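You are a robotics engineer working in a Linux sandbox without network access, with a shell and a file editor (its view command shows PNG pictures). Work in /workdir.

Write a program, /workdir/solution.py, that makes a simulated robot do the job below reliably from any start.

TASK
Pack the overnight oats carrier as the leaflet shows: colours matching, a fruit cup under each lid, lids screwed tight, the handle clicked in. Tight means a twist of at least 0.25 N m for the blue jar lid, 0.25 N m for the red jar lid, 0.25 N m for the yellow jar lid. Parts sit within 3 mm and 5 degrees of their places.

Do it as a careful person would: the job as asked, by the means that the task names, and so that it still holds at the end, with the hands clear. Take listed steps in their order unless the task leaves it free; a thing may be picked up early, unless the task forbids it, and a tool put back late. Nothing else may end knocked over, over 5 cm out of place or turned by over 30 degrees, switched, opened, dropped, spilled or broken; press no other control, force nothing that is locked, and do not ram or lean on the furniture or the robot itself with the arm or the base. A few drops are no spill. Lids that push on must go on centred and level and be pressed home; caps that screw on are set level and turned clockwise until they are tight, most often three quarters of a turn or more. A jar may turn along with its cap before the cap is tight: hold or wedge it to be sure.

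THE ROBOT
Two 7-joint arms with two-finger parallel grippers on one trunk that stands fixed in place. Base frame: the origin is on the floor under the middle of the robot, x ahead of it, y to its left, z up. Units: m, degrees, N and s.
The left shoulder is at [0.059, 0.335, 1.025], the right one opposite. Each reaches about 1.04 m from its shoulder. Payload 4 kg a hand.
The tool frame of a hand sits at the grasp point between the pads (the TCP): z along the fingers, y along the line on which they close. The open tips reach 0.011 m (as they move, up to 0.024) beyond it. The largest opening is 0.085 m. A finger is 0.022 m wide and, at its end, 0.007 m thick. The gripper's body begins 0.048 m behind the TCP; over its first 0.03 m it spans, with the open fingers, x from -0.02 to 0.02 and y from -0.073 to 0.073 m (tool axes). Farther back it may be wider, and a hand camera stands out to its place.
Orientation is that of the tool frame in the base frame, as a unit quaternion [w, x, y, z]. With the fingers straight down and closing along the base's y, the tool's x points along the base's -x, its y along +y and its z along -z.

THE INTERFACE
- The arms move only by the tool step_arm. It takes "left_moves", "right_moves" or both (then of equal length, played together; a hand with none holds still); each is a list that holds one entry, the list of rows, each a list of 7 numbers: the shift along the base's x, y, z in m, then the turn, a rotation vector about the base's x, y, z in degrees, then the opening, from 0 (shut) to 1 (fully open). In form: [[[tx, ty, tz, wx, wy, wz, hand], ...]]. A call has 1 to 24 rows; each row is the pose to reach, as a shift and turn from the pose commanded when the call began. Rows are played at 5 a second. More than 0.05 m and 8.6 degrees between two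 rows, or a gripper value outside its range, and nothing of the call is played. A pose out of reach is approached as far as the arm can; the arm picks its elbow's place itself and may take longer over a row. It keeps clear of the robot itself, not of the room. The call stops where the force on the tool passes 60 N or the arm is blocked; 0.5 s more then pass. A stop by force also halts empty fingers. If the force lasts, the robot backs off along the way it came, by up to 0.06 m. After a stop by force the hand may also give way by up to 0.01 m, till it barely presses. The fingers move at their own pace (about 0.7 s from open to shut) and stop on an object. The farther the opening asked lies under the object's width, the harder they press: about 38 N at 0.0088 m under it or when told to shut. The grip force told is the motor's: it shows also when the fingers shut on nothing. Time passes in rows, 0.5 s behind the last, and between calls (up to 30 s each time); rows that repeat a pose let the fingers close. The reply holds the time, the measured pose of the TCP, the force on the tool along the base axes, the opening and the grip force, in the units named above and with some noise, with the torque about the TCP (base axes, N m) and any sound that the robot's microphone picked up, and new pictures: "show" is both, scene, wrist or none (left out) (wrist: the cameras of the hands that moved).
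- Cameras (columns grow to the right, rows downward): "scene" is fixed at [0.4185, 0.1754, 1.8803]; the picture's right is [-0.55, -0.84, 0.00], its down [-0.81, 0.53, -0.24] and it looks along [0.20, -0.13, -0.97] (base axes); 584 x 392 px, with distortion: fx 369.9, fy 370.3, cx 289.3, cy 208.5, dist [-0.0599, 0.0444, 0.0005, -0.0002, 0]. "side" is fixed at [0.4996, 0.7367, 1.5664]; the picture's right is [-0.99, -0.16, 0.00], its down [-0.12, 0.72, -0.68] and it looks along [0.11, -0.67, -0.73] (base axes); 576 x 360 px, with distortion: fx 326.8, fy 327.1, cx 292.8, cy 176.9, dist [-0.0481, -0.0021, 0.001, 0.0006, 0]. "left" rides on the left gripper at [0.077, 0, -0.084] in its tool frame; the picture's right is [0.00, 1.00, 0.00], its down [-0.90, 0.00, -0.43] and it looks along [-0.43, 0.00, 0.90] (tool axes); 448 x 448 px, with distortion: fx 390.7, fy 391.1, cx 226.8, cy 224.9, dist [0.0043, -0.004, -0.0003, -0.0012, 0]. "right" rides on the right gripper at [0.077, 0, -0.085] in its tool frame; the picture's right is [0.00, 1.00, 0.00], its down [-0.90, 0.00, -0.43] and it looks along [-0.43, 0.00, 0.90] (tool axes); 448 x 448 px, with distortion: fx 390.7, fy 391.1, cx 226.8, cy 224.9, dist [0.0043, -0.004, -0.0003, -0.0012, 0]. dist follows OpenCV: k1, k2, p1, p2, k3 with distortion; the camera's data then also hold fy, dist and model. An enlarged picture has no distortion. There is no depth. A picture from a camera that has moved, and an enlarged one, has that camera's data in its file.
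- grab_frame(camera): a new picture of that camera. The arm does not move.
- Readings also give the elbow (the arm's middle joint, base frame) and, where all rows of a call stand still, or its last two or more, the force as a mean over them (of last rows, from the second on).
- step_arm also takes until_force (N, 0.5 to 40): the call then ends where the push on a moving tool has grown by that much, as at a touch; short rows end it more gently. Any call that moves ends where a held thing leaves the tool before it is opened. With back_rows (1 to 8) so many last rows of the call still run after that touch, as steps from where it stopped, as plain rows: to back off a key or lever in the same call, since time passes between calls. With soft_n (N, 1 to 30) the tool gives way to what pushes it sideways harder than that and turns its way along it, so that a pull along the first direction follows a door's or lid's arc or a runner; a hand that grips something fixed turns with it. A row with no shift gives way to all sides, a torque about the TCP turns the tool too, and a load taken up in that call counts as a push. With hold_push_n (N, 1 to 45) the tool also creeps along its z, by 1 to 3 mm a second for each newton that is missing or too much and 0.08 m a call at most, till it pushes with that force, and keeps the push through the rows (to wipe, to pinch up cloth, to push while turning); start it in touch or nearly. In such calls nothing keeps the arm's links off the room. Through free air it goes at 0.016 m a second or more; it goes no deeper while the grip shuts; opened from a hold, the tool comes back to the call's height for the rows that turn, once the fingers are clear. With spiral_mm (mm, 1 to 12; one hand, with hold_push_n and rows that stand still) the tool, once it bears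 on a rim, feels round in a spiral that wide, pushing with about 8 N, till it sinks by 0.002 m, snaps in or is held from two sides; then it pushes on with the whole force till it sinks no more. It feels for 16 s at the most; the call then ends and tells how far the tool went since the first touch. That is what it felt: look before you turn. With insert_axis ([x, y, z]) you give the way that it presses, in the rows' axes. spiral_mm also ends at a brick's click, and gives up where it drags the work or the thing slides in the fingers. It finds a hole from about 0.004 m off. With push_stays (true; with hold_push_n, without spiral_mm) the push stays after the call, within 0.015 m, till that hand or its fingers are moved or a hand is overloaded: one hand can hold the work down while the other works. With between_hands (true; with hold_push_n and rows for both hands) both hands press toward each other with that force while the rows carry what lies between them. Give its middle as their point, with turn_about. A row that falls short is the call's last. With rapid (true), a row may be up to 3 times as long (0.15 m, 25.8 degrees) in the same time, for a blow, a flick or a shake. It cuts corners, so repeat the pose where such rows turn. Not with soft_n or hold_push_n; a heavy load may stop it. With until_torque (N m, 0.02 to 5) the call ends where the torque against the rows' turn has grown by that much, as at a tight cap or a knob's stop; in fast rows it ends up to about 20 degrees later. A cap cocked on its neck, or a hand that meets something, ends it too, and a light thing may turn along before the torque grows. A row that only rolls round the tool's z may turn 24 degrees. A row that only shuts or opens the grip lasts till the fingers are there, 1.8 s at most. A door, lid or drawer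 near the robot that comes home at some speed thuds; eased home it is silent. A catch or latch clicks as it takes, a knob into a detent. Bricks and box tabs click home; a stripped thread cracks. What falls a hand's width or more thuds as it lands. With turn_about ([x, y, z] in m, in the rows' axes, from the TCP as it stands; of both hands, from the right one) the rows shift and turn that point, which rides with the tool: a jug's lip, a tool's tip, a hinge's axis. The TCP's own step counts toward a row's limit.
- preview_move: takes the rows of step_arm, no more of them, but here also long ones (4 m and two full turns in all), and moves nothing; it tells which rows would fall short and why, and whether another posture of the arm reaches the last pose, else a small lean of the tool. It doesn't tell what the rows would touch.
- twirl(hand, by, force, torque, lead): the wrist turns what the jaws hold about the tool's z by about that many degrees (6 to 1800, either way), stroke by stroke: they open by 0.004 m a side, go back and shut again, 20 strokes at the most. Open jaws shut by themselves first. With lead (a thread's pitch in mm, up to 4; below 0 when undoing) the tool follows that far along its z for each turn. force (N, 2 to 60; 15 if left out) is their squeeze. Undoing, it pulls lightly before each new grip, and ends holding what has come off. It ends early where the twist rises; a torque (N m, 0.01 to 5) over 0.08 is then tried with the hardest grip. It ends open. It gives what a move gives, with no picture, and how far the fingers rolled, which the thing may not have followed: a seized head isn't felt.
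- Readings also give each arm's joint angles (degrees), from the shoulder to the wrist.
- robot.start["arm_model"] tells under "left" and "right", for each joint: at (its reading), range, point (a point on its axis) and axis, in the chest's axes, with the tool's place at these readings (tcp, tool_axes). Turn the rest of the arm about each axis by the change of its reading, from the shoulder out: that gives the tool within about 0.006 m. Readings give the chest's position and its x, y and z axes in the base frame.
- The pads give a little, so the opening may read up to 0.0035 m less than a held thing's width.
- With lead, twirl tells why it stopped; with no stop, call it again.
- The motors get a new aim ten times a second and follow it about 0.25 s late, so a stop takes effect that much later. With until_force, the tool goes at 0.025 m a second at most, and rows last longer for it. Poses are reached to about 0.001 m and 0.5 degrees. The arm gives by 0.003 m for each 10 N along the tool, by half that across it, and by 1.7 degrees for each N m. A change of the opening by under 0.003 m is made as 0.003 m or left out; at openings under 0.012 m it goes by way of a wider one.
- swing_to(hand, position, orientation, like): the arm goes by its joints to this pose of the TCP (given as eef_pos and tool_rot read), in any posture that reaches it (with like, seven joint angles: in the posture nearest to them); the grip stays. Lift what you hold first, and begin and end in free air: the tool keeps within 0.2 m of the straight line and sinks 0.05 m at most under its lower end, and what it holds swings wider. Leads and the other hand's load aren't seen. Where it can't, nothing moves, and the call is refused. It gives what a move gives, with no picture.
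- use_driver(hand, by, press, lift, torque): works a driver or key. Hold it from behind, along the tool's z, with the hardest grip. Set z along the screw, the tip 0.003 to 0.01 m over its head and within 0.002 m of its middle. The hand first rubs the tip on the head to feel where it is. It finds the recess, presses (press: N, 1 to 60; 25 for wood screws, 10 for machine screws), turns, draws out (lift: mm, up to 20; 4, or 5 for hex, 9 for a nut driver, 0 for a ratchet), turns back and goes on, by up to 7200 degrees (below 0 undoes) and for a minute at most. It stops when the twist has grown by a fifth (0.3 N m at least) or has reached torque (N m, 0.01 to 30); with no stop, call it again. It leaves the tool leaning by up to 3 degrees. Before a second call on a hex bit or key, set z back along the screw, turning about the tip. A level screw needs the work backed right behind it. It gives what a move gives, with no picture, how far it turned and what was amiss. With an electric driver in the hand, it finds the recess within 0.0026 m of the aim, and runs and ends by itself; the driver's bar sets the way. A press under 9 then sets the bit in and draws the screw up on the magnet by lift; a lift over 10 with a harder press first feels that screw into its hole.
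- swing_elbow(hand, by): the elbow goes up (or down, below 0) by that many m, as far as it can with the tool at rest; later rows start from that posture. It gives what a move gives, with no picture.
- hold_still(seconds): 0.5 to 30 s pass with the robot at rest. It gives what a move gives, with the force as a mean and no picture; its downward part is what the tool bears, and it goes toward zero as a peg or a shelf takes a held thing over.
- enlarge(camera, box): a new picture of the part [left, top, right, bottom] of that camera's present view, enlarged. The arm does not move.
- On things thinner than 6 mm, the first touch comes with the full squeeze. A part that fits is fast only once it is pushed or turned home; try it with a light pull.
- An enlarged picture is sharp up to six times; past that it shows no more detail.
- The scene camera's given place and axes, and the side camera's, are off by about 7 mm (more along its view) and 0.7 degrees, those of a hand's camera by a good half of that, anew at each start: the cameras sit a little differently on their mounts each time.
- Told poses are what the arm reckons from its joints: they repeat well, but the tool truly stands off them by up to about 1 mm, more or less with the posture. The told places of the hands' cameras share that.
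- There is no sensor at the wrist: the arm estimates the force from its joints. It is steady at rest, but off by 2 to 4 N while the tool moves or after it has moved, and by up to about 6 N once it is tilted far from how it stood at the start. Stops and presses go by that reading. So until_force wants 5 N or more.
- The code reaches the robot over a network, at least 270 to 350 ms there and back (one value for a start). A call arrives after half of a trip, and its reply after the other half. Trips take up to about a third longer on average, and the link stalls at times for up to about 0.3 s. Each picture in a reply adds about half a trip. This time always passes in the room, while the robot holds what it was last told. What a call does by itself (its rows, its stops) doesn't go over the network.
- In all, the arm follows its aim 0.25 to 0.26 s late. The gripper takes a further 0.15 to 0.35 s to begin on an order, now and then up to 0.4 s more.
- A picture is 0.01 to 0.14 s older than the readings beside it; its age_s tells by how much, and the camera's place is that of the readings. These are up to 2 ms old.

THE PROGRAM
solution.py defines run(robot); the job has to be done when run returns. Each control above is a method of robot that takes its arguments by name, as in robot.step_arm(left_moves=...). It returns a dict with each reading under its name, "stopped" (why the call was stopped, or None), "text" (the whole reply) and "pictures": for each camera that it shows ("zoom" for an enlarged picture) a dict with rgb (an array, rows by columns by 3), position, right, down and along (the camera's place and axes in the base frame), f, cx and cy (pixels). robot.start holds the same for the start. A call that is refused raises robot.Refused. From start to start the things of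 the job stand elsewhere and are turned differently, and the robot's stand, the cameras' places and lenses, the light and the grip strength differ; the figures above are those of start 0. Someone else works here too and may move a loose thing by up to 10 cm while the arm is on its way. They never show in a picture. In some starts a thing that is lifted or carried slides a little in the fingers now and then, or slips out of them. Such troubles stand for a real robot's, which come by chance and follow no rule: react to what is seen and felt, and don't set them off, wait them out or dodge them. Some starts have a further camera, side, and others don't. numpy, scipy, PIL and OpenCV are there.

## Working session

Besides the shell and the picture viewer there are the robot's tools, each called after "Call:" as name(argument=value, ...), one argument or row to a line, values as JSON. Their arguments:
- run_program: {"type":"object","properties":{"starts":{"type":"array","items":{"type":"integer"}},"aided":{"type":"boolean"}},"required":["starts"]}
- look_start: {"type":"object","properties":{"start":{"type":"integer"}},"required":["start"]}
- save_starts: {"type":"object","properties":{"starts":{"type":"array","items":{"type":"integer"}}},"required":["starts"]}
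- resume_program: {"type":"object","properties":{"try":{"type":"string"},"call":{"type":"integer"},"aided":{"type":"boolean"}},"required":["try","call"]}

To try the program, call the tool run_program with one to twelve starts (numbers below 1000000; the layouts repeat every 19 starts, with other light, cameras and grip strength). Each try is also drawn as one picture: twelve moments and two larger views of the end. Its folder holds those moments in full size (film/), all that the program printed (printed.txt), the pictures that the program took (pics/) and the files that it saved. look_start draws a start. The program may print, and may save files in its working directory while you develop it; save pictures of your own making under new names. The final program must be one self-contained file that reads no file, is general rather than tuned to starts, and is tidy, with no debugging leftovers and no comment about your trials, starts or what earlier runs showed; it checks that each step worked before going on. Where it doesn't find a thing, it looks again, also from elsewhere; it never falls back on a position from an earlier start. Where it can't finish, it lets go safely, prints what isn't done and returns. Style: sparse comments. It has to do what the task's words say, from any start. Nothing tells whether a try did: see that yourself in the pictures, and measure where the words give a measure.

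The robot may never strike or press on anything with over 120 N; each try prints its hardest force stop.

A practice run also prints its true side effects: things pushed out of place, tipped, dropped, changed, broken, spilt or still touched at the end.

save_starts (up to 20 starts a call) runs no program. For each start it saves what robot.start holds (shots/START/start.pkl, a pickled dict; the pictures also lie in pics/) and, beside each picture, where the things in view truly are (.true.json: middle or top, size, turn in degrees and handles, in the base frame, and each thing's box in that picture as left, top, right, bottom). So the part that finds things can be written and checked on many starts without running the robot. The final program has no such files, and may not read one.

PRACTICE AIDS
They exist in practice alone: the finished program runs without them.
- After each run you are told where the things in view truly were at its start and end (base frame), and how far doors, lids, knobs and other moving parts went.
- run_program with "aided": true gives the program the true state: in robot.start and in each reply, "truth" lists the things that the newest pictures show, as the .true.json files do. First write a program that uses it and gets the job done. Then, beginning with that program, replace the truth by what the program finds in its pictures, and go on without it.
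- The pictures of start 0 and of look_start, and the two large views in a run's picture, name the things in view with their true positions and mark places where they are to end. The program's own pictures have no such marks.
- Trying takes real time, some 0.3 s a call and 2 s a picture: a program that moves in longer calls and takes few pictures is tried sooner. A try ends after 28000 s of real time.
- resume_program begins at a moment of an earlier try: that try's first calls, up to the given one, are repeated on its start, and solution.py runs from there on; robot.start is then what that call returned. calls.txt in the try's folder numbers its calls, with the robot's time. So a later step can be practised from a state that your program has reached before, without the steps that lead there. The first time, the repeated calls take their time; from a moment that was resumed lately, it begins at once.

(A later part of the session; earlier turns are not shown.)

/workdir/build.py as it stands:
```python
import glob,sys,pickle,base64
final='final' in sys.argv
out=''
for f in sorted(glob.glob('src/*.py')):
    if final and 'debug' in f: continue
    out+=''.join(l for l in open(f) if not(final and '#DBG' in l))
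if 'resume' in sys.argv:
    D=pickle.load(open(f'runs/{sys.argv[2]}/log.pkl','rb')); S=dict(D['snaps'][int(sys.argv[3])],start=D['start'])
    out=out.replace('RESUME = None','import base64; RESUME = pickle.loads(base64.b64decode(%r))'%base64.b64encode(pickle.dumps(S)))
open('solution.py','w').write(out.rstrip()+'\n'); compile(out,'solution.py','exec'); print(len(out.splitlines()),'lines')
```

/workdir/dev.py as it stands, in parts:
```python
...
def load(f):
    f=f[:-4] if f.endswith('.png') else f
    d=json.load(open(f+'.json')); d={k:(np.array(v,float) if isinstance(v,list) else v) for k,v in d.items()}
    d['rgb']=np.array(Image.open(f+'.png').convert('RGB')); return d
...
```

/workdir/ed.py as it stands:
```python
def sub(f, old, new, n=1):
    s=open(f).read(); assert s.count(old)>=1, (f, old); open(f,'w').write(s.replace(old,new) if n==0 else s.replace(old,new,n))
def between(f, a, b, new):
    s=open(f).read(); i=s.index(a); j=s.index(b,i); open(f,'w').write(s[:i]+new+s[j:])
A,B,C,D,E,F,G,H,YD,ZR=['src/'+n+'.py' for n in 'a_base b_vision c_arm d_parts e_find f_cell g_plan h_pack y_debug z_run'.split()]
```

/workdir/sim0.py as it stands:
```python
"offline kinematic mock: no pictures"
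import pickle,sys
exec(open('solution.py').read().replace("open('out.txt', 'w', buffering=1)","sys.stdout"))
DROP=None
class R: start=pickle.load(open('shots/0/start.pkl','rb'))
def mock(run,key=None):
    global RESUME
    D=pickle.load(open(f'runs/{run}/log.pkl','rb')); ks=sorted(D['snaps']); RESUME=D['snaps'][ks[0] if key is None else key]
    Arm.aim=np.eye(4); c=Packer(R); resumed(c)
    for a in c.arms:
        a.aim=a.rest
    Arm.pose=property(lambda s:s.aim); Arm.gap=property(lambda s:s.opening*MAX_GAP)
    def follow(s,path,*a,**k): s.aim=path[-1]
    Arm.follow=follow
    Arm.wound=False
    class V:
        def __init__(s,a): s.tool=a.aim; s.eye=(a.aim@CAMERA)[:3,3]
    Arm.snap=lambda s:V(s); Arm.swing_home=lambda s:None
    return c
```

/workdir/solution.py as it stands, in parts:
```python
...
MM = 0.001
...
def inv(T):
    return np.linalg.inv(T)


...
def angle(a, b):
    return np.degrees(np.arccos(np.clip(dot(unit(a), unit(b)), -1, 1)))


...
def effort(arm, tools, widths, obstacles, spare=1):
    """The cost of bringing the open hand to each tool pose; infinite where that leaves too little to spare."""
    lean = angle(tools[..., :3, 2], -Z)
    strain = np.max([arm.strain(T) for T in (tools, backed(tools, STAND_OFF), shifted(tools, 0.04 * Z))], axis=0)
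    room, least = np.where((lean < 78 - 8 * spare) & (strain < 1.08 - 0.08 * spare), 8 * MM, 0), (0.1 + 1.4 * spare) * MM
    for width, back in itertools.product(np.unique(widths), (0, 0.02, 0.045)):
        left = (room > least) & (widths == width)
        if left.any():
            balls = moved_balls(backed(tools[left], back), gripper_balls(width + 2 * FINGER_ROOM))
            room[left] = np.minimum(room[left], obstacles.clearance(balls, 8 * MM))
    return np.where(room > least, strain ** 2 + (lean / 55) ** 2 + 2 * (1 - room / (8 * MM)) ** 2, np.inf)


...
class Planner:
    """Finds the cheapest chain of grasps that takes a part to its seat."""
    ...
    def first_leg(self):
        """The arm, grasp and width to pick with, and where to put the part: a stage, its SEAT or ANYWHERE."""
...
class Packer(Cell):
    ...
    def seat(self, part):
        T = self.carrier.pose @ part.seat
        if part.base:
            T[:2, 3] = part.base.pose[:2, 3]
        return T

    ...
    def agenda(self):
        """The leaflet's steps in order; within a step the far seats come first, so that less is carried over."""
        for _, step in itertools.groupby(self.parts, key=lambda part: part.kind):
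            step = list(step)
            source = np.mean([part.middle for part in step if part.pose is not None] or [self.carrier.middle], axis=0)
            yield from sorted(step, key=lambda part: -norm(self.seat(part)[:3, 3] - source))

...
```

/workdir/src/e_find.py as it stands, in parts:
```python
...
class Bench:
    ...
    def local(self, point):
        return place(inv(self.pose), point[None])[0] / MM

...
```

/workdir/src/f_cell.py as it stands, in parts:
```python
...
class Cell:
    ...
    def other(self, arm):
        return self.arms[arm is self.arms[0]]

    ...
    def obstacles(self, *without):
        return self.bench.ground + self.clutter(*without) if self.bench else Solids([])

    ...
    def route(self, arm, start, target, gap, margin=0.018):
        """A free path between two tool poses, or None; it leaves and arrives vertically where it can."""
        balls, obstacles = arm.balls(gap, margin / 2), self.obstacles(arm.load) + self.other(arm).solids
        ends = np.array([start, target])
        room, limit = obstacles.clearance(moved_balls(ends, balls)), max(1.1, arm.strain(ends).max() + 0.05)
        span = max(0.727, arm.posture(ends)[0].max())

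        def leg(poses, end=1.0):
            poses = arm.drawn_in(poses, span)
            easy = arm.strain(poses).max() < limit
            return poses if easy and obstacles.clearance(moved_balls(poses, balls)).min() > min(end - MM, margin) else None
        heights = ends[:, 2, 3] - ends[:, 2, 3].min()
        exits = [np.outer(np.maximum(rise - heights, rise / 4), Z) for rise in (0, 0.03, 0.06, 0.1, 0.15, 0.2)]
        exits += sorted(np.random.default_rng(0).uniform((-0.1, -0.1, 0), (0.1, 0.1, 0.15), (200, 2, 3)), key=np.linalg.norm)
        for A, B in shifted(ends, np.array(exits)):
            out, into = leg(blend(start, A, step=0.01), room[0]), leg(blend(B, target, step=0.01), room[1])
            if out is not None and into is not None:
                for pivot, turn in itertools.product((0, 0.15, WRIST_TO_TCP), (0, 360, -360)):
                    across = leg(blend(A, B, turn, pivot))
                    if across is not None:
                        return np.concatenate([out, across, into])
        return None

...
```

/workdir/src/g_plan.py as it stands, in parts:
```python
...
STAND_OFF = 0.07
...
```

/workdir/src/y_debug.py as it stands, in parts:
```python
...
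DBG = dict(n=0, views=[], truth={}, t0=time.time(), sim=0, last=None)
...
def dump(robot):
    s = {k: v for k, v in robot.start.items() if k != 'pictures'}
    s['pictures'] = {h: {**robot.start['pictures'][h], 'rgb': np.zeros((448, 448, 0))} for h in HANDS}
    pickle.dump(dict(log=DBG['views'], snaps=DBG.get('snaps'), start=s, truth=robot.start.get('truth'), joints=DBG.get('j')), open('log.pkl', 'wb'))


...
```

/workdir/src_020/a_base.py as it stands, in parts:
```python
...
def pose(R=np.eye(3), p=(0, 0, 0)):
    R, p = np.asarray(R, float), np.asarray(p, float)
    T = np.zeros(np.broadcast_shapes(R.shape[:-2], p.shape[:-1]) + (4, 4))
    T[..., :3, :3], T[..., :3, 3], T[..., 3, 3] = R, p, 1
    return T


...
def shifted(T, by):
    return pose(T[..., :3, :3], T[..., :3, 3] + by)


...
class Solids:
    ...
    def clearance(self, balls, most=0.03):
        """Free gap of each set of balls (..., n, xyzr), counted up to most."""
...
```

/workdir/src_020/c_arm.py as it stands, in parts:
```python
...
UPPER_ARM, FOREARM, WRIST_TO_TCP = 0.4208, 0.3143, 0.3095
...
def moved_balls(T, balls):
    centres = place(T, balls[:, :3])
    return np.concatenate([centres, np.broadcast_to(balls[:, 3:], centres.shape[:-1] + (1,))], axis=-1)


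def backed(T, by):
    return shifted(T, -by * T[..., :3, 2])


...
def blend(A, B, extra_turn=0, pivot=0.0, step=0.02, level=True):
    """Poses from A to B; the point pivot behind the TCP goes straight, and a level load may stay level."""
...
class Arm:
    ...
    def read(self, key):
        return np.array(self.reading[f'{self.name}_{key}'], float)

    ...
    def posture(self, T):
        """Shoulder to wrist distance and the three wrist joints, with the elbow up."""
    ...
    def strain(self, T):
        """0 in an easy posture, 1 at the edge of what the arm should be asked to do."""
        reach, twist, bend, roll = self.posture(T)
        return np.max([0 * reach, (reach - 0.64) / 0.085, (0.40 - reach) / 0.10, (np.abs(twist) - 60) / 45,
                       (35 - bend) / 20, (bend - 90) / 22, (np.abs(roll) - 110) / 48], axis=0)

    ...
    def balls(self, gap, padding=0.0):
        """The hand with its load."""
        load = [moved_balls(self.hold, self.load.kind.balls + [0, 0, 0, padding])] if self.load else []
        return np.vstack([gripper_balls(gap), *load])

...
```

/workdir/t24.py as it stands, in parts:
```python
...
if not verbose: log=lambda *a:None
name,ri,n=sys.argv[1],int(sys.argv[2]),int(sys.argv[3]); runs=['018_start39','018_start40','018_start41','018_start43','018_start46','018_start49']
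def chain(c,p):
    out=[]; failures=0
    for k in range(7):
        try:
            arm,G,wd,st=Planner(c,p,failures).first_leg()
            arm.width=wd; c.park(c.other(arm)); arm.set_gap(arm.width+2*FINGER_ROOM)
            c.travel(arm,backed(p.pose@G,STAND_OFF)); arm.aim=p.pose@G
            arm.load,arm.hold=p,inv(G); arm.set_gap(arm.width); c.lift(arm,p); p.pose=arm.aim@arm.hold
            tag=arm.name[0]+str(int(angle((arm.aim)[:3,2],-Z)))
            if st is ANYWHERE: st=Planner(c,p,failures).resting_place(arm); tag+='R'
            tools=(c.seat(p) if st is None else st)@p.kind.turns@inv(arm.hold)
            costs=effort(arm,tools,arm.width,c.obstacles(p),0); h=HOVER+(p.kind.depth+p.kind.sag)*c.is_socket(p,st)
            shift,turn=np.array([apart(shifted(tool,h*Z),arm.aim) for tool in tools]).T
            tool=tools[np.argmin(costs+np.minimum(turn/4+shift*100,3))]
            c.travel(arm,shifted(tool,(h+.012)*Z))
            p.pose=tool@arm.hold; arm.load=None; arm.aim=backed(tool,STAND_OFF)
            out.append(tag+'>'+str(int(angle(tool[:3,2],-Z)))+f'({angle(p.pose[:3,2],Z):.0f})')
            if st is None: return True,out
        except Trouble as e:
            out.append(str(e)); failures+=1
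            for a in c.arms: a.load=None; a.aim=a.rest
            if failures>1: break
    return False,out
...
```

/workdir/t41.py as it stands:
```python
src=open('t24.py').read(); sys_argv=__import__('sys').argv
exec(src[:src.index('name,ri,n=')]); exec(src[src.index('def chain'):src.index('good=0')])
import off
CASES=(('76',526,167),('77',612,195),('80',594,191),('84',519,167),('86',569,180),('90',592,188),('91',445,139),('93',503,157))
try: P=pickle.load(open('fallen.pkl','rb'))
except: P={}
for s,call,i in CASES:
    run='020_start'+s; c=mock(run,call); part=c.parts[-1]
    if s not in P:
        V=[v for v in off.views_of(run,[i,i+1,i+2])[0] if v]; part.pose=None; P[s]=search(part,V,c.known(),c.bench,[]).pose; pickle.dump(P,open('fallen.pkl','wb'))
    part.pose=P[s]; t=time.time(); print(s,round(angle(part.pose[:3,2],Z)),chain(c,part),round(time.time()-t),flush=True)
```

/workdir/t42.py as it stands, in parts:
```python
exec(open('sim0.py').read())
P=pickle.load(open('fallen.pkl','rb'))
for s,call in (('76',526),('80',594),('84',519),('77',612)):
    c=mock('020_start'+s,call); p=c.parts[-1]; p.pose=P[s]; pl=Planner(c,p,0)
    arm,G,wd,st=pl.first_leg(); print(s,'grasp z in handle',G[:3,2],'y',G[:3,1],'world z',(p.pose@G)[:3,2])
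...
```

```bash
cd /workdir && cat > t43.py <<'EOF'
src=open('t24.py').read()
exec(src[:src.index('name,ri,n=')])
ch=src[src.index('def chain'):src.index('good=0')].replace("out.append(str(e)); failures+=1","out.append(str(e)); failures+=1; import traceback; traceback.print_exc(limit=2); DBG['st']=locals(); DBG['aims']=[a.aim for a in c.arms]; return False,out")
exec(ch)
P=pickle.load(open('fallen.pkl','rb'))
s,call=sys.argv[1],int(sys.argv[2])
c=mock('020_start'+s,call); p=c.parts[-1]; p.pose=P[s]
print(chain(c,p))
L=DBG.get('st')
if L:
    arm=L['arm']; print(arm.name,'load',arm.load and arm.load.name)
    print('aim',c.bench.local(arm.aim[:3,3]),arm.aim[:3,2],arm.aim[:3,0],np.array(arm.posture(arm.aim)),arm.strain(arm.aim))
    T=backed(p.pose@L['G'],STAND_OFF) if not arm.load else shifted(L['tool'],(L['h']+.012)*Z)
    print('target',c.bench.local(T[:3,3]),T[:3,2],T[:3,0],np.array(arm.posture(T)),arm.strain(T))
    ob=c.obstacles(arm.load)+c.other(arm).solids
    print('room',ob.clearance(moved_balls(np.array([arm.aim,T]),arm.balls(arm.gap))))
    pickle.dump((arm.aim,T),open('/tmp/ends.pkl','wb'))
    for turn in (0,360,-360):
      for pivot in (0,.15,WRIST_TO_TCP):
        for rise in (0,.1,.2):
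            b=blend(shifted(arm.aim,rise*Z),shifted(T,rise*Z),turn,pivot)
            print(turn,pivot,rise,arm.strain(b).max().round(2),np.abs(np.array(arm.posture(b))).max(1),ob.clearance(moved_balls(b,arm.balls(arm.gap))).min().round(3))
EOF
python3 t43.py 80 594 -v 2>&1 | tail -50
```

```text
Traceback (most recent call last):
  File "<string>", line 15, in chain
  File "<string>", line 1232, in travel
Trouble: there is no free way
[594 0s 1] plan handle left spare 1 target 0 of 9 cost inf pick inf g 1.0 [-12.   0. 135.] 90.0
[594 0s 1] plan handle left spare 0.5 target 0 of 9 cost inf pick inf g 1.0 [-12.   0. 135.] 90.0
[594 0s 3] rescue handle right 0.5 11 -7.07 12.0 [-17.88  77.34 126.05] [ 0.89 -0.01  0.45]
[594 0s 3]    slant [-1.  0.  0.] [-15.     0.07]
[594 0s 8] resting place 11.01 [ 700.23 -245.77  767.83] 90.0
[594 0s 14]    tight or long way 0.02 38
[594 0s 14] plan handle left spare 1 target 0 of 1 cost 2.83 pick 0.54 g 0.56 [ -9.19   0.   142.71] 50.0
[594 0s 14]    slant [1. 0. 0.] [6. 6.]
(False, ['r31R>26(90)', 'there is no free way'])
left load handle
aim [-110.71 -295.01   55.19] [ 0.64  0.   -0.77] [ 0. -1. -0.] [ 0.66 46.52 50.21 -2.82] 0.2865211750577791
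target [-45.82   0.61 202.67] [ 0.77 -0.01 -0.64] [0.02 1.   0.  ] [   0.47   87.3    27.39 -157.3 ] 0.9854909001327048
room [0.02 0.01]
0 0 0 1.35 [  0.75  87.3  103.39 173.58] -0.022
0 0 0.1 1.63 [  0.78  59.75 110.63 171.18] 0.021
0 0 0.2 2.05 [  0.81  42.42 117.3  149.52] 0.03
0 0.15 0 1.44 [  0.68  87.3   74.46 179.24] -0.023
0 0.15 0.1 1.27 [  0.7   59.75  87.57 171.18] -0.014
0 0.15 0.2 1.08 [  0.73  42.42 108.82 149.52] 0.03
0 0.3095 0 1.42 [  0.66  87.3   59.17 178.05] -0.05
0 0.3095 0.1 1.27 [  0.68  59.75  70.3  171.18] 0.0
0 0.3095 0.2 0.82 [  0.7   42.42  84.17 149.52] 0.03
360 0 0 2.58 [  0.86 164.67 119.83 179.49] -0.021
360 0 0.1 2.78 [  0.88  59.75 126.5  179.82] -0.007
360 0 0.2 3.11 [  0.9   42.42 132.66 179.98] 0.022
360 0.15 0 1.73 [  0.74  98.36 116.07 179.31] -0.024
360 0.15 0.1 1.53 [  0.76  59.75 123.57 179.91] -0.014
360 0.15 0.2 1.85 [  0.79  42.42 130.65 179.36] 0.03
360 0.3095 0 1.63 [  0.66  90.79  78.04 179.2 ] -0.05
360 0.3095 0.1 1.41 [  0.68  59.75  89.34 177.79] 0.004
360 0.3095 0.2 1.42 [  0.7   42.42 103.36 178.03] 0.03
-360 0 0 1.44 [  0.74  87.3  108.41 179.09] -0.008
-360 0 0.1 1.57 [  0.77  59.75 115.49 178.19] 0.03
-360 0 0.2 2.04 [  0.81  42.42 121.92 178.86] 0.03
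-360 0.15 0 1.28 [  0.66  87.3   73.57 171.64] -0.02
-360 0.15 0.1 1.45 [  0.68  59.75  87.38 179.81] 0.026
-360 0.15 0.2 1.44 [  0.71  42.42 105.73 179.35] 0.03
-360 0.3095 0 1.11 [  0.66  87.3   55.47 163.33] -0.05
-360 0.3095 0.1 1.45 [  0.68  59.75  68.99 179.43] 0.002
-360 0.3095 0.2 1.45 [  0.7   42.51  84.15 179.55] 0.03
```

```bash
cd /workdir && python3 - <<'EOF'
from ed import *
sub(F,"""        exits += sorted(np.random.default_rng(0).uniform((-0.1, -0.1, 0), (0.1, 0.1, 0.15), (200, 2, 3)), key=np.linalg.norm)
""","""        exits += sorted(np.random.default_rng(0).uniform((-0.1, -0.1, 0), (0.1, 0.1, 0.15), (200, 2, 3)), key=np.linalg.norm)
        exits += [np.outer(rises, Z) for rises in itertools.product((0.1, 0.15, 0.2, 0.25), repeat=2)]
""")
EOF
python3 build.py && python3 t41.py
```

```text
2061 lines
76 149 (True, ['r43R>18(90)', 'l52>43(0)']) 23
77 108 (True, ['r24R>43(90)', 'r40>49(0)']) 17
80 148 (False, ['r31R>26(90)', 'there is no free way', 'there is no free way']) 33
84 106 (True, ['l3R>19(90)', 'l0>0(90)', 'l35>61(0)', 'l27>27(0)']) 22
86 94 (True, ['l17R>21(90)', 'l35>61(0)']) 26
90 102 (True, ['r43R>45(90)', 'l52>43(0)']) 15
91 136 (True, ['l25R>30(90)', 'r52>43(0)']) 24
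93 102 (True, ['l29R>41(90)', 'l39>49(0)']) 23
```

```bash
cd /workdir && cat >> t43.py <<'EOF'
    balls=arm.balls(arm.gap,.003); ends=np.array([arm.aim,T]); room=ob.clearance(moved_balls(ends,balls)); print('room',room)
    for r in (.05,.1,.15,.2,.25):
        for k,e in enumerate(ends):
            b=blend(e,shifted(e,r*Z),step=.01)
            print('exit',k,r,arm.strain(b).max().round(2),np.abs(np.array(arm.posture(b))).max(1),np.abs(np.array(arm.posture(b))).min(1),ob.clearance(moved_balls(b,balls)).min().round(4))
EOF
python3 t43.py 80 594 2>&1 | tail -12
```

```text
-360 0.3095 0.2 1.45 [  0.7   42.51  84.15 179.55] 0.03
room [0.02 0.01]
exit 0 0.05 0.33 [ 0.67 46.52 53.78  7.36] [ 0.66 43.72 50.21  2.82] 0.0213
exit 1 0.05 1.33 [  0.49  87.3   28.8  174.  ] [  0.47  72.55  27.39 157.3 ] 0.0115
exit 0 0.1 0.41 [ 0.68 46.52 58.11 12.13] [ 0.66 41.05 50.21  2.82] 0.0213
exit 1 0.1 1.44 [  0.51  87.3   32.14 178.94] [  0.47  59.75  27.39 157.3 ] 0.0115
exit 0 0.15 0.54 [ 0.69 46.52 63.29 17.07] [ 0.66 38.62 50.21  2.82] 0.0213
exit 1 0.15 1.45 [  0.53  87.3   37.   179.76] [  0.47  49.79  27.39 157.3 ] 0.0115
exit 0 0.2 0.7 [ 0.7  46.52 69.53 22.31] [ 0.66 36.52 50.21  2.82] 0.0213
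exit 1 0.2 1.45 [  0.56  87.3   42.94 179.76] [  0.47  42.42  27.39 149.52] 0.0115
exit 0 0.25 0.91 [ 0.72 46.52 77.52 28.28] [ 0.66 34.82 50.21  2.82] 0.0213
exit 1 0.25 1.45 [  0.59  87.3   49.72 179.42] [  0.47  37.05  27.39 141.75] 0.0115
```

```bash
cd /workdir && cat t21.py; ls runs | grep -E '^01[78]' | tr '\n' ' '
```

```text
"route check for all picks & puts, from run snapshots"
exec(open('sim0.py').read())
import time
log=lambda *a:None
for run in sys.argv[1:]:
    c=mock(run); out=[]; t=time.time()
    for p in c.agenda():
        try:
            for k in range(4):
                arm,G,wd,st=Planner(c,p,0).first_leg()
                arm.width=wd; c.park(c.other(arm)); arm.set_gap(arm.width+2*FINGER_ROOM)
                w=c.way(arm,backed(p.pose@G,STAND_OFF))
                if not w or w[1]<.01: out.append((p.name,'pick',w and w[1]))
                arm.load,arm.hold=p,inv(G); arm.set_gap(arm.width)
                arm.aim=shifted(p.pose@G,Z*(p.kind.depth+HOVER+max(c.bench.top-place(p.pose,p.kind.hull)[:,2].min(),0)))
                tools=(c.seat(p) if st is None else st)@p.kind.turns@inv(arm.hold)
                costs=effort(arm,tools,arm.width,c.obstacles(p),0); h=HOVER+(p.kind.depth+p.kind.sag)*c.is_socket(p,st)
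                shift,turn=np.array([apart(shifted(tool,h*Z),arm.aim) for tool in tools]).T
                tool=tools[np.argmin(costs+np.minimum(turn/4+shift*100,3))]
                w=c.way(arm,shifted(tool,(h+.012)*Z))
                L=w and norm(np.diff(w[0][:,:3,3],axis=0)).sum()/norm((tool-arm.aim)[:3,3])
                if not w or w[1]<.01 or L>2: out.append((p.name,'put',w and w[1],L and round(L,1)))
                p.pose=tool@arm.hold; arm.load=None; arm.aim=backed(tool,STAND_OFF)
                if st is None: break
                out.append((p.name,'stage'))
        except Trouble as e: out.append((p.name,str(e)))
        p.pose=c.seat(p); p.packed=True
    print(run,round(time.time()-t),out)
017_start0 017_start13 017_start23 017_start26 017_start28 017_start29 017_start3 017_start33 017_start35 017_start6 018_start39 018_start40 018_start41 018_start43 018_start45 018_start46 018_start47 018_start49 018_start50 018_start53 018_start55 018_start56 
```

```bash
cd /workdir && cp -r src src_021 && cat > t44.py <<'EOF'
"planned legs, printed for comparison"
exec(open('sim0.py').read())
log=lambda *a:None
for run in sys.argv[1:]:
    c=mock(run); out=[]
    for p in c.agenda():
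        try:
            for k in range(4):
                arm,G,wd,st=Planner(c,p,0).first_leg()
                tools=(c.seat(p) if st is None else st)@p.kind.turns@G
                costs=effort(arm,tools,wd,c.obstacles(p),0); tool=tools[costs.argmin()]
                print(run,p.name,arm.name,int(angle((p.pose@G)[:3,2],-Z)),int(angle(tool[:3,2],-Z)),round(wd/MM),'seat' if st is None else (st[:3,3]/MM).round(),flush=True)
                p.pose=tool@inv(G)
                if st is None: break
        except Trouble as e: print(run,p.name,e)
        p.pose=c.seat(p); p.packed=True
EOF
R="017_start0 017_start13 017_start23 017_start26 017_start28 017_start29 017_start3 017_start33 017_start35 017_start6 018_start39 018_start40 018_start46 018_start49 018_start50 018_start53 018_start55 018_start56 018_start47"
cp solution.py /tmp/sol_before.py
sed 's/solution.py/\/tmp\/sol_before.py/' sim0.py > /tmp/sim0b.py; sed 's/sim0.py/\/tmp\/sim0b.py/' t44.py > /tmp/t44b.py
python3 - <<'EOF'
from ed import *
sub(G,"""    strain = np.max([arm.strain(T) for T in (tools, backed(tools, STAND_OFF), shifted(tools, 0.04 * Z))], axis=0)
""","""    strain = np.max([arm.strain(T) for T in (tools, backed(tools, STAND_OFF), shifted(tools, 0.04 * Z))]
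                    + [arm.strain(shifted(tools, 0.1 * Z)) - 0.35], axis=0)
""")
EOF
python3 build.py
(OMP_NUM_THREADS=1 python3 /tmp/t44b.py $R > /tmp/before.txt 2>&1 &) ; OMP_NUM_THREADS=1 timeout 560 python3 t44.py $R > /tmp/after.txt 2>&1; sleep 5; wc -l /tmp/before.txt /tmp/after.txt; diff /tmp/before.txt /tmp/after.txt
```

```text
2062 lines
  302 /tmp/before.txt
  302 /tmp/after.txt
  604 total
```

```bash
cd /workdir && (OMP_NUM_THREADS=1 python3 t41.py > /tmp/t41.txt 2>&1 &); for a in "blue jar:1" "red lid:2" "yellow spoon:1" "left ice pack:1"; do OMP_NUM_THREADS=1 timeout 140 python3 t24.py "${a%%:*}" ${a##*:} 6; done; cat /tmp/t41.txt
```

```text
0 ok   [-60. 419.] 41 2 ['l0>0(90)', 'r59>30(0)']
1 ok   [87. 61.] 4 6 ['l29>29(90)', 'r44>45(0)']
2 ok   [-82. 342.] -85 2 ['l0>0(90)', 'r44>44(0)']
3 ok   [-98. 337.] -149 2 ['r44>45(0)']
4 ok   [ 92. 390.] -46 8 ['l29>29(90)', 'r44>45(0)']
5 ok   [ 50. 216.] 109 3 ['l29>59(0)']
blue jar 1 6 of 6
0 ok   [  64. -227.] -116 15 ['r6R>6(90)', 'r46>45(0)']
1 ok   [ 87. -61.] 4 11 ['r29>29(90)', 'r45>45(0)']
2 ok   [ -82. -342.] -85 4 ['r45>45(0)']
3 ok   [ -98. -337.] -149 3 ['r31>60(0)']
4 ok   [ -27. -410.] 159 2 ['l45>44(0)']
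5 ok   [  50. -216.] 109 15 ['r8R>8(90)', 'r46>45(0)']
red lid 2 6 of 6
0 ok   [  51. -383.] -174 3 ['r29>59(0)', 'r9>10(0)']
1 ok   [ -79. -178.] 161 5 ['l29>59(0)', 'r9>10(0)']
2 ok   [ -82. -342.] -85 3 ['r29>60(0)', 'r30>30(0)']
3 ok   [ -98. -337.] -149 2 ['r29>59(0)', 'r0>0(0)']
4 ok   [ -27. -410.] 159 2 ['r29>59(0)', 'r29>30(0)']
5 ok   [  50. -216.] 109 4 ['r29>60(0)', 'r30>30(0)']
yellow spoon 1 6 of 6
0 ok   [ 51. 383.] -84 3 ['l30>59(0)', 'r14>15(0)']
1 ok   [87. 61.] 94 9 ['l18R>18(90)', 'r45>45(0)', 'l14>15(0)']
2 ok   [-82. 342.] 4 3 ['l0>0(90)', 'l45>45(0)', 'l0>0(0)']
3 ok   [-98. 337.] -59 4 ['l30>59(0)', 'r14>15(0)']
4 ok   [-27. 410.] -110 2 ['l44>45(0)', 'l0>0(0)']
5 ok   [ 50. 216.] -160 5 ['r44>45(0)', 'l0>0(0)']
left ice pack 1 6 of 6
76 149 (True, ['r43R>18(90)', 'l52>43(0)']) 21
77 108 (True, ['r24R>43(90)', 'r40>49(0)']) 16
80 148 (False, ['r31R>26(90)', 'there is no free way', 'there is no free way']) 30
84 106 (True, ['l3R>19(90)', 'l0>0(90)', 'l35>61(0)', 'l27>27(0)']) 20
86 94 (True, ['l17R>21(90)', 'l35>61(0)']) 23
90 102 (True, ['r43R>45(90)', 'l52>43(0)']) 14
```

```bash
cd /workdir && python3 - <<'EOF'
from ed import *
sub(G,"[arm.strain(shifted(tools, 0.1 * Z)) - 0.35]","[arm.strain(shifted(tools, 0.12 * Z)) - 0.3]")
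EOF
python3 build.py
R="017_start0 017_start13 017_start23 017_start26 017_start28 017_start29 017_start3 017_start33 017_start35 017_start6 018_start39 018_start40 018_start46 018_start49 018_start50 018_start53 018_start55 018_start56 018_start47"
(OMP_NUM_THREADS=1 python3 t41.py > /tmp/t41.txt 2>&1 &);  OMP_NUM_THREADS=1 timeout 560 python3 t44.py $R > /tmp/after.txt 2>&1; diff /tmp/before.txt /tmp/after.txt; cat /tmp/t41.txt
```

```text
2062 lines
76 149 (True, ['r43R>18(90)', 'l52>43(0)']) 23
77 108 (True, ['r24R>43(90)', 'r40>49(0)']) 20
80 148 (True, ['r31R>26(90)', 'l59>29(0)']) 20
91 136 (True, ['l25R>30(90)', 'r52>43(0)']) 24
93 102 (True, ['l29R>41(90)', 'l39>49(0)']) 30
```

```bash
cd /workdir && cat src/a_base.py src/b_vision.py
```

```text
"""Pack the overnight oats carrier: jars, fruit cups, lids, ice packs, spoons, handle.

The hand cameras are calibrated on the carrier, and parts are located by fitting their outlines.
A planner picks grasps that suit both ends of a move, setting a part down on the way where it
has to be stood up or passed to the other hand. Poses are 4x4 matrices; units are m and degrees.
"""
import functools
import itertools
import re

import cv2
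import numpy as np
from scipy.optimize import least_squares
from scipy.spatial.transform import Rotation

HANDS = ('left', 'right')
X, Y, Z = np.eye(3)
MM = 0.001


class Trouble(Exception):
    """A step did not go as expected."""


# ---------------------------------------------------------------- geometry

def norm(v):
    return np.linalg.norm(v, axis=-1)


def unit(v):
    v = np.asarray(v, float)
    return v / np.maximum(norm(v), 1e-12)[..., None]


def dot(a, b):
    return np.sum(a * b, axis=-1)


def rot(axis, degrees):
    return Rotation.from_rotvec(np.multiply.outer(degrees, unit(axis)), degrees=True).as_matrix()


def rotvec(R):
    return Rotation.from_matrix(R).as_rotvec(degrees=True)


def pose(R=np.eye(3), p=(0, 0, 0)):
    R, p = np.asarray(R, float), np.asarray(p, float)
    T = np.zeros(np.broadcast_shapes(R.shape[:-2], p.shape[:-1]) + (4, 4))
    T[..., :3, :3], T[..., :3, 3], T[..., 3, 3] = R, p, 1
    return T


def inv(T):
    return np.linalg.inv(T)


def place(T, points):
    return points @ np.swapaxes(T[..., :3, :3], -1, -2) + T[..., None, :3, 3]


def shifted(T, by):
    return pose(T[..., :3, :3], T[..., :3, 3] + by)


def nudged(T, twist):
    """T shifted by twist[:3] and turned about its own origin by twist[3:] (radians)."""
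    return pose(Rotation.from_rotvec(twist[..., 3:]).as_matrix() @ T[..., :3, :3], T[..., :3, 3] + twist[..., :3])


def random_turns(rng, count):
    return Rotation.from_quat(rng.normal(size=(count, 4))).as_matrix()


def twist_to(A, B):
    """The twist that nudges A onto B."""
    return np.r_[B[:3, 3] - A[:3, 3], np.radians(rotvec(B[:3, :3] @ A[:3, :3].T))]


def angle(a, b):
    return np.degrees(np.arccos(np.clip(dot(unit(a), unit(b)), -1, 1)))


def apart(A, B):
    return norm(A[:3, 3] - B[:3, 3]), norm(rotvec(A[:3, :3] @ B[:3, :3].T))


def heading(v):
    return np.degrees(np.arctan2(v[..., 1], v[..., 0]))


def wrap(degrees, period=360):
    return (degrees + period / 2) % period - period / 2


def turned_onto(T, a, b):
    """T turned about its origin, by the least angle, so that direction a becomes b."""
    return pose(rot(np.cross(a, b) + 1e-12 * X, angle(a, b)) @ T[:3, :3], T[:3, 3])


class Solids:
    """Boxes, each cut by a cylinder round its own z: rows of (pose, half sizes, radius)."""

    def __init__(self, rows):
        self.rows = list(rows)
        self.frames = np.array([r[0] for r in self.rows]).reshape(-1, 4, 4)
        self.half = np.array([r[1] for r in self.rows], float).reshape(-1, 3)
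        self.radius = np.array([r[2] for r in self.rows], float)

    def __add__(self, other):
        return Solids(self.rows + other.rows)

    def at(self, T):
        return Solids((T @ frame, half, radius) for frame, half, radius in self.rows)

    def scaled(self, factor):
        return Solids((pose(frame[:3, :3], frame[:3, 3] * factor), np.multiply(half, factor), radius * factor)
                      for frame, half, radius in self.rows)

    def corners(self, grow=0.0):
        """For each solid, points that span it."""
        ring = rot(Z, np.arange(0, 360, 22.5)) @ X
        spans = []
        for frame, half, radius in zip(self.frames, self.half + grow, self.radius + grow):
            flat = np.clip(ring * 9, -half, half)
            flat = ring * radius if radius <= half[:2].min() else flat * np.minimum(1, radius / norm(flat))[:, None]
            spans.append(place(frame, np.vstack([flat + half * Z, flat - half * Z])))
        return spans

    def local(self, points, pick=slice(None)):
        frames = self.frames[pick]
        return (points - frames[:, None, :3, 3]) @ frames[:, :3, :3]

    def distances(self, points, pick=slice(None)):
        p = self.local(points, pick)
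        x, y, z = np.moveaxis(np.abs(p) - self.half[pick, None], -1, 0)

        def join(a, b):
            return np.hypot(np.maximum(a, 0), np.maximum(b, 0)) + np.minimum(np.maximum(a, b), 0)
        flat = np.maximum(join(x, y), np.hypot(p[..., 0], p[..., 1]) - self.radius[pick, None])
        return join(flat, z)

    def clearance(self, balls, most=0.03):
        """Free gap of each set of balls (..., n, xyzr), counted up to most."""
        flat = balls.reshape(-1, 4)
        gaps = np.full(len(flat), float(most))
        extent = (np.abs(self.frames[:, :3, :3]) @ self.half[..., None])[..., 0] + most
        low, high = flat[:, :3] - flat[:, 3:], flat[:, :3] + flat[:, 3:]
        start, end = self.frames[:, :3, 3] - extent, self.frames[:, :3, 3] + extent
        for i in np.flatnonzero(np.all((start < high.max(0)) & (end > low.min(0)), axis=1)):
            near = np.flatnonzero(low[:, 2] < end[i, 2])
            near = near[np.all((low[near] < end[i]) & (high[near] > start[i]), axis=1)]
            gaps[near] = np.minimum(gaps[near], self.distances(flat[near, :3], [i])[0] - flat[near, 3])
        return gaps.reshape(balls.shape[:-1]).min(-1)

    def hide(self, eye, points, slack=1.2 * MM):
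        """Which points lie behind a solid, seen from eye."""
        if not self.rows or not len(points):
            return np.zeros(len(points), bool)
        o = self.local(eye[None])
        d = self.local(points) - o
        length = norm(d)
        d = d / length[..., None] + 1e-9
        half = self.half[:, None] - 0.2 * MM
        a, b = (-half - o) / d, (half - o) / d
        enter, leave = np.minimum(a, b).max(-1), np.maximum(a, b).min(-1)
        dd, od = dot(d[..., :2], d[..., :2]), dot(o[..., :2], d[..., :2])
        root = od ** 2 - dd * (dot(o[..., :2], o[..., :2]) - (self.radius[:, None] - 0.2 * MM) ** 2)
        span = np.sqrt(np.maximum(root, 0))
        enter = np.maximum(enter, (-od - span) / dd)
        leave = np.minimum(leave, (-od + span) / dd)
        return np.any((root > 0) & (enter < leave) & (enter > 0) & (enter < length - slack), axis=0)


def block(half, centre=(0, 0, 0), radius=9e3, R=np.eye(3)):
    return pose(R, centre), half, radius


def post(radius, z0, z1, x=0.0, y=0.0):
    return block((radius, radius, (z1 - z0) / 2), (x, y, (z0 + z1) / 2), radius)


def rod(radius, a, b):
    a, b = np.array(a, float), np.array(b, float)
    return block((radius, radius, norm(b - a) / 2), (a + b) / 2, radius, turned_onto(np.eye(4), Z, b - a)[:3, :3])


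# ---------------------------------------------------------------- outlines and their fit to pictures

PLAIN, RED, BLUE, YELLOW, CYAN, GREY, SLATE, LIGHT, DARK, OWN = range(10)
# Columns of an edge table: point, tangent, normals of both faces, outward direction, tint, crease flag.
POINT, TANGENT, FACE_A, FACE_B, OUT = (slice(i, i + 3) for i in range(0, 15, 3))
TINT, CREASE = 15, 16
# Beyond this reach only tinted edges are matched; within it the greys, which are no sure sign, are ignored.
CLOSE = 3.5 * MM
COARSE, NEAR, FINE = (np.array(reaches) * MM for reaches in ((12, 8, 5, 3, 1.5), (6, 3, 1.5), (3, 1.5, 1)))


def rounded(hx, hy, r, n=5):
    """Corners of a rounded rectangle, anticlockwise."""
    corners = []
    for k, (sx, sy) in enumerate(((1, 1), (-1, 1), (-1, -1), (1, -1))):
        a = np.radians(90 * k + np.linspace(0, 90, n + 1))
        corners += list(np.c_[sx * (hx - r) + r * np.cos(a), sy * (hy - r) + r * np.sin(a)])
    return np.array(corners)


def box(hx, hy, x=0.0, y=0.0):
    return np.array([(x + hx, y + hy), (x - hx, y + hy), (x - hx, y - hy), (x + hx, y - hy)])


def oval(rx, ry=None, x=0.0, y=0.0, n=40):
    a = np.linspace(0, 2 * np.pi, n, endpoint=False)
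    return np.c_[x + rx * np.cos(a), y + (ry or rx) * np.sin(a)]


def edge_rows(*columns):
    n = len(columns[0])
    return np.hstack([np.broadcast_to(c, (n, 3 if i < 5 else 1)) for i, c in enumerate(columns)])


def wall_normals(shape):
    sides = np.c_[np.roll(shape, -1, 0) - shape, np.zeros(len(shape))]
    return sides, unit(np.cross(sides, Z))


def rim(shape, z, up, tint, crease=False, hollow=False, painted=False, step=3.0):
    """The edge where a prism's wall meets its top (up 1) or bottom (up -1)."""
    sides, normals = wall_normals(shape)
    counts = np.maximum(1, np.round(norm(sides) / step)).astype(int)
    i = np.repeat(np.arange(len(shape)), counts)
    t = np.concatenate([(np.arange(c) + 0.5) / c for c in counts])[:, None]
    wall = normals[i] * (-1 if hollow else 1)
    points = np.c_[shape, np.full(len(shape), z)][i] + sides[i] * t
    if painted:
        return edge_rows(points, unit(sides[i]), wall, 0 * Z, up * Z, tint, 0)
    return edge_rows(points, unit(sides[i]), wall, up * Z, wall + up * Z, tint, crease)


def flanks(shape, z0, z1, tint, step=3.0):
    """The upright edges of a prism."""
    after = wall_normals(shape)[1]
    before = np.roll(after, 1, 0)
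    n = max(2, round((z1 - z0) / step))
    return np.vstack([edge_rows(np.c_[shape, np.full(len(shape), z)], Z, before, after, before + after, tint, 0)
                      for z in z0 + (z1 - z0) * (np.arange(n) + 0.5) / n])


def prism(shape, z0, z1, tint, crease=False):
    return np.vstack([rim(shape, z0, -1, tint), rim(shape, z1, 1, tint, crease), flanks(shape, z0, z1, tint)])


def moved_edges(T, edges):
    out = edges.copy()
    out[:, :15] = (edges[:, :15].reshape(-1, 5, 3) @ T[:3, :3].T).reshape(-1, 15)
    out[:, POINT] += T[:3, 3]
    return out


def is_tinted(edges):
    return (edges[:, TINT] > PLAIN) & (edges[:, TINT] < LIGHT)


def ramp(value, low, high):
    return np.clip((value - low) / (high - low), 0, 1)


def camera_pose(picture):
    return pose(np.column_stack([picture[k] for k in ('right', 'down', 'along')]), picture['position'])


class Outline:
    """The edges of a thing, and the solids with which it blocks the sight."""

    def __init__(self, edges, opaque, on_hand=False):
        self.edges, self.opaque, self.on_hand = edges, opaque, on_hand


class View:
    """An enlarged picture from a hand camera, with how much each pixel looks like each tint."""

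    def __init__(self, picture, arm):
        self.arm, self.gap, self.told = arm, arm.gap, camera_pose(picture)
        self.tool = self.told @ inv(CAMERA)
        self.f, self.centre = picture['f'], np.array([picture['cx'], picture['cy']])
        self.rgb = cv2.GaussianBlur(picture['rgb'].astype(np.float32), (0, 0), 0.7)
        self.size = np.array(self.rgb.shape[1::-1])
        self.recalibrate()
        red, green, blue = np.moveaxis(np.log(cv2.GaussianBlur(self.rgb, (0, 0), 0.6) + 15), -1, 0)
        metal = (cv2.dilate(self.clear, np.ones((21, 21))) == 0) & (self.rgb[..., 1] > 90)
        if metal.sum() > 100:
            arm.cast = np.clip([np.median((channel - green)[metal]) for channel in (red, blue)], -0.08, 0.08)
        u, v = red - green - arm.cast[0], blue - green - arm.cast[1]
        grey, shade = ramp(v - u, -0.24, -0.12) * ramp(v - u, 0.5, 0.35), ramp(self.rgb[..., 1], 180, 90)
        self.tints = np.array([0 * u, ramp(u + 0.3 * np.minimum(v, 0), 0.25, 0.55),
                               ramp(v - np.maximum(u, 0) - 0.06 * shade, 0.04, 0.28),
                               ramp(-v - np.maximum(1.7 * u, 0.22) - 0.25 * shade, 0.06, 0.22),
                               ramp(-u - 2 * np.maximum(v, 0) - 0.15 * shade, 0.08, 0.22),
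                               grey, grey * ramp(np.percentile(red, 75) - red, 0.2, 0.4)])

    def move_to(self, T):
        self.pose, self.eye = T, T[:3, 3]

    def recalibrate(self):
        self.move_to(self.told @ self.arm.mount)
        self.clear = np.ones(self.size[::-1], np.uint8)
        balls = moved_balls(self.tool, gripper_balls(self.gap))
        for centre, depth, radius in zip(*self.project(balls[:, :3]), balls[:, 3]):
            if depth > 0.045:
                cv2.circle(self.clear, tuple(centre.astype(int)), int(self.f * (radius * 1.1 + MM) / depth), 0, -1)

    def project(self, points):
        c = (points - self.eye) @ self.pose[:3, :3]
        return c[..., :2] / np.maximum(c[..., 2:], 1e-3) * self.f + self.centre, c[..., 2]

    def ray(self, pixel):
        return self.pose[:3, :3] @ np.r_[(pixel - self.centre) / self.f, 1]

    def on_level(self, pixel, z):
        ray = self.ray(pixel)
        return self.eye + ray * (z - self.eye[2]) / min(ray[2], -1e-3)

    def shows(self, points, on_hand=False):
        pixels, depth = self.project(points)
        inside = np.all((pixels > 4) & (pixels < self.size - 5), axis=-1) & (depth > 0.03)
        column, row = np.clip(pixels, 0, self.size - 1).astype(int).T
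        return inside & ((self.clear[row, column] > 0) | on_hand)

    def visible(self, outline, T, others):
        """The edges that this view should show of an outline at pose T."""
        sight = unit(place(inv(T), self.eye[None]) - outline.edges[:, POINT])
        a, b = dot(sight, outline.edges[:, FACE_A]), dot(sight, outline.edges[:, FACE_B])
        crease = (a > 0.1) & (b > 0.1) & (outline.edges[:, CREASE] > 0)
        keep = np.where(outline.edges[:, FACE_B].any(axis=1), (a > 0) != (b > 0), a > 0.27) | crease
        edges = moved_edges(T, outline.edges[keep])
        edges[crease[keep] & is_tinted(edges), TINT] = PLAIN
        edges[crease[keep], OUT] = edges[crease[keep], FACE_A]
        edges = edges[self.shows(edges[:, POINT], outline.on_hand)]
        edges = edges[~outline.opaque.hide(place(inv(T), self.eye[None])[0], place(inv(T), edges[:, POINT]))]
        return edges[~others.hide(self.eye, edges[:, POINT])]

    def stain(self, tint, explained, faint):
        """The pixels that have a tint and lie outside the explained solids."""
        mask = (self.tints[tint] > faint).astype(np.uint8) & self.clear
        for corners in explained.corners(2 * MM):
            pixels, depth = self.project(corners)
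            if depth.min() > 0.02:
                cv2.fillConvexPoly(mask, cv2.convexHull(pixels.astype(np.int32)), 0)
        return cv2.morphologyEx(mask, cv2.MORPH_OPEN, np.ones((2, 2), np.uint8))

    def patches(self, tint, explained, faint=0.5):
        contours = cv2.findContours(self.stain(tint, explained, faint), cv2.RETR_EXTERNAL, cv2.CHAIN_APPROX_SIMPLE)[0]
        return [contour[:, 0] - 0.5 for contour in contours if cv2.contourArea(contour) > 160 * faint]

    def match(self, edges, reach, on_hand=False):
        """Search across each edge; gives normals, found pixels, weights and m per pixel."""
        pixels, depth = self.project(edges[:, POINT])
        tangent = unit(self.project(edges[:, POINT] + MM * edges[:, TANGENT])[0] - pixels)
        normal = tangent[:, ::-1] * [1, -1]
        normal[dot(self.project(edges[:, POINT] + MM * edges[:, OUT])[0] - pixels, normal) < 0] *= -1
        scale = np.median(depth) / self.f
        span = int(np.clip(reach / scale, 3, 70))
        steps = np.arange(-span - 3, span + 4)
        grid = (pixels[:, None] + normal[:, None] * steps[:, None]).astype(np.float32)

        def sample(image):
            return sum(cv2.remap(image, (grid + k * tangent[:, None]).astype(np.float32), None, cv2.INTER_LINEAR,
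                                 borderMode=cv2.BORDER_REPLICATE) for k in (-1.5, 0, 1.5)) / 3
        profile = sample(self.rgb)
        change = (profile[:, 4:-2] - profile[:, 2:-4]) / 2
        slope = norm(change)
        tint = edges[:, TINT].astype(int)
        fall = np.ones_like(slope)
        for t in np.unique(tint):
            if t in (LIGHT, DARK):
                fall[tint == t] = change[tint == t].sum(-1) * (1 if t == DARK else -1) > 0
            elif t != PLAIN and (t < GREY or reach > CLOSE):
                p = sample(self.tints[t])[tint == t]
                fall[tint == t] = (p[:, :-6] + p[:, 1:-5] - p[:, 5:-1] - p[:, 6:]) / 2
        peak = np.zeros_like(slope, bool)
        peak[:, 1:-1] = (slope[:, 1:-1] >= slope[:, :-2]) & (slope[:, 1:-1] > slope[:, 2:])
        free = (cv2.remap(self.clear, grid[:, 3:-3], None, cv2.INTER_NEAREST) > 0) | on_hand
        score = (peak & free & (fall > 0.3) & (slope > 3.5)) * np.minimum(fall, 0.7) * np.sqrt(slope)
        score = score * np.exp(-0.7 * (steps[3:-3] / span) ** 2)
        best, row = np.clip(score.argmax(1), 1, 2 * span - 1), np.arange(len(edges))
        a, b, c = slope[row, best - 1], slope[row, best], slope[row, best + 1]
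        offset = best - span + np.clip(0.5 * (a - c) / np.minimum(a - 2 * b + c, -1e-6), -1, 1)
        weight = (score[row, best] > 0) * np.where(is_tinted(edges), 1, np.minimum(b / 20, 0.6))
        return normal, pixels + normal * offset[:, None], weight, scale


class Fit:
    """A fitted pose, its information matrix, and how many of the edges due were found."""

    def __init__(self, T, information, counts):
        self.pose, self.information = T, information
        counts = np.array(counts, float).reshape(-1, 4)
        self.due, self.found = counts[:, :2].sum(0) + counts[:, 2:].sum(0) / 2
        self.share = self.found / (self.due + 4)
        self.merit = self.share * self.found ** 0.2
        self.witnesses = int(np.sum((counts[:, 1] >= 8) & (counts[:, 1] > 0.4 * counts[:, 0])))


def fit_outline(outline, T, views, others, reaches, spread=(30, 30, 30, 30, 30, 30), frame=None):
    """Move T till the edges lie on the pictures'; spread (mm and degrees, in frame) holds it near T."""
    start, lever = T, np.eye(6)
    if frame is not None:
        lever[:3, 3:] = np.cross(np.eye(3), (frame - T)[:3, 3]).T
        lever = np.kron(np.eye(2), frame[:3, :3].T) @ lever
    stiffness = lever.T @ np.diag(np.r_[np.multiply(spread[:3], MM), np.radians(spread[3:])] ** -2.0) @ lever
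    for reach in reaches:
        seen = []
        for view in views:
            edges = view.visible(outline, T, others)
            if reach > CLOSE and is_tinted(edges).any():
                edges = edges[is_tinted(edges)]
            if len(edges):
                seen.append((view, place(inv(T), edges[:, POINT]), is_tinted(edges),
                             *view.match(edges, reach, outline.on_hand)))
        for _ in range(3):
            H, g, counts = stiffness.copy(), stiffness @ twist_to(T, start), []
            for view, local, tinted, normal, found, weight, scale in seen:
                points = place(T, local)
                pixels, depth = view.project(points)
                error = dot(found - pixels, normal) * scale
                along = np.c_[normal, -dot(normal, pixels - view.centre) / view.f] @ view.pose[:3, :3].T
                along *= (view.f * scale / np.maximum(depth, 0.02))[:, None]
                J = np.c_[along, np.cross(points - T[:3, 3], along)]
                w = weight / (1 + (error / max(reach / 2.5, 0.8 * scale)) ** 2) ** 2
                w *= 20 / max(len(w), 60) / (0.1 * MM + 0.3 * scale) ** 2
                H += J.T @ (J * w[:, None])
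                g += J.T @ (w * error)
                hit = (weight > 0) & (np.abs(error) < 0.6 * MM + 0.9 * scale)
                counts.append((tinted.sum(), hit[tinted].sum(), (~tinted).sum(), hit[~tinted].sum()))
            T = nudged(T, np.linalg.solve(H, g))
    return Fit(T, H, counts)
```

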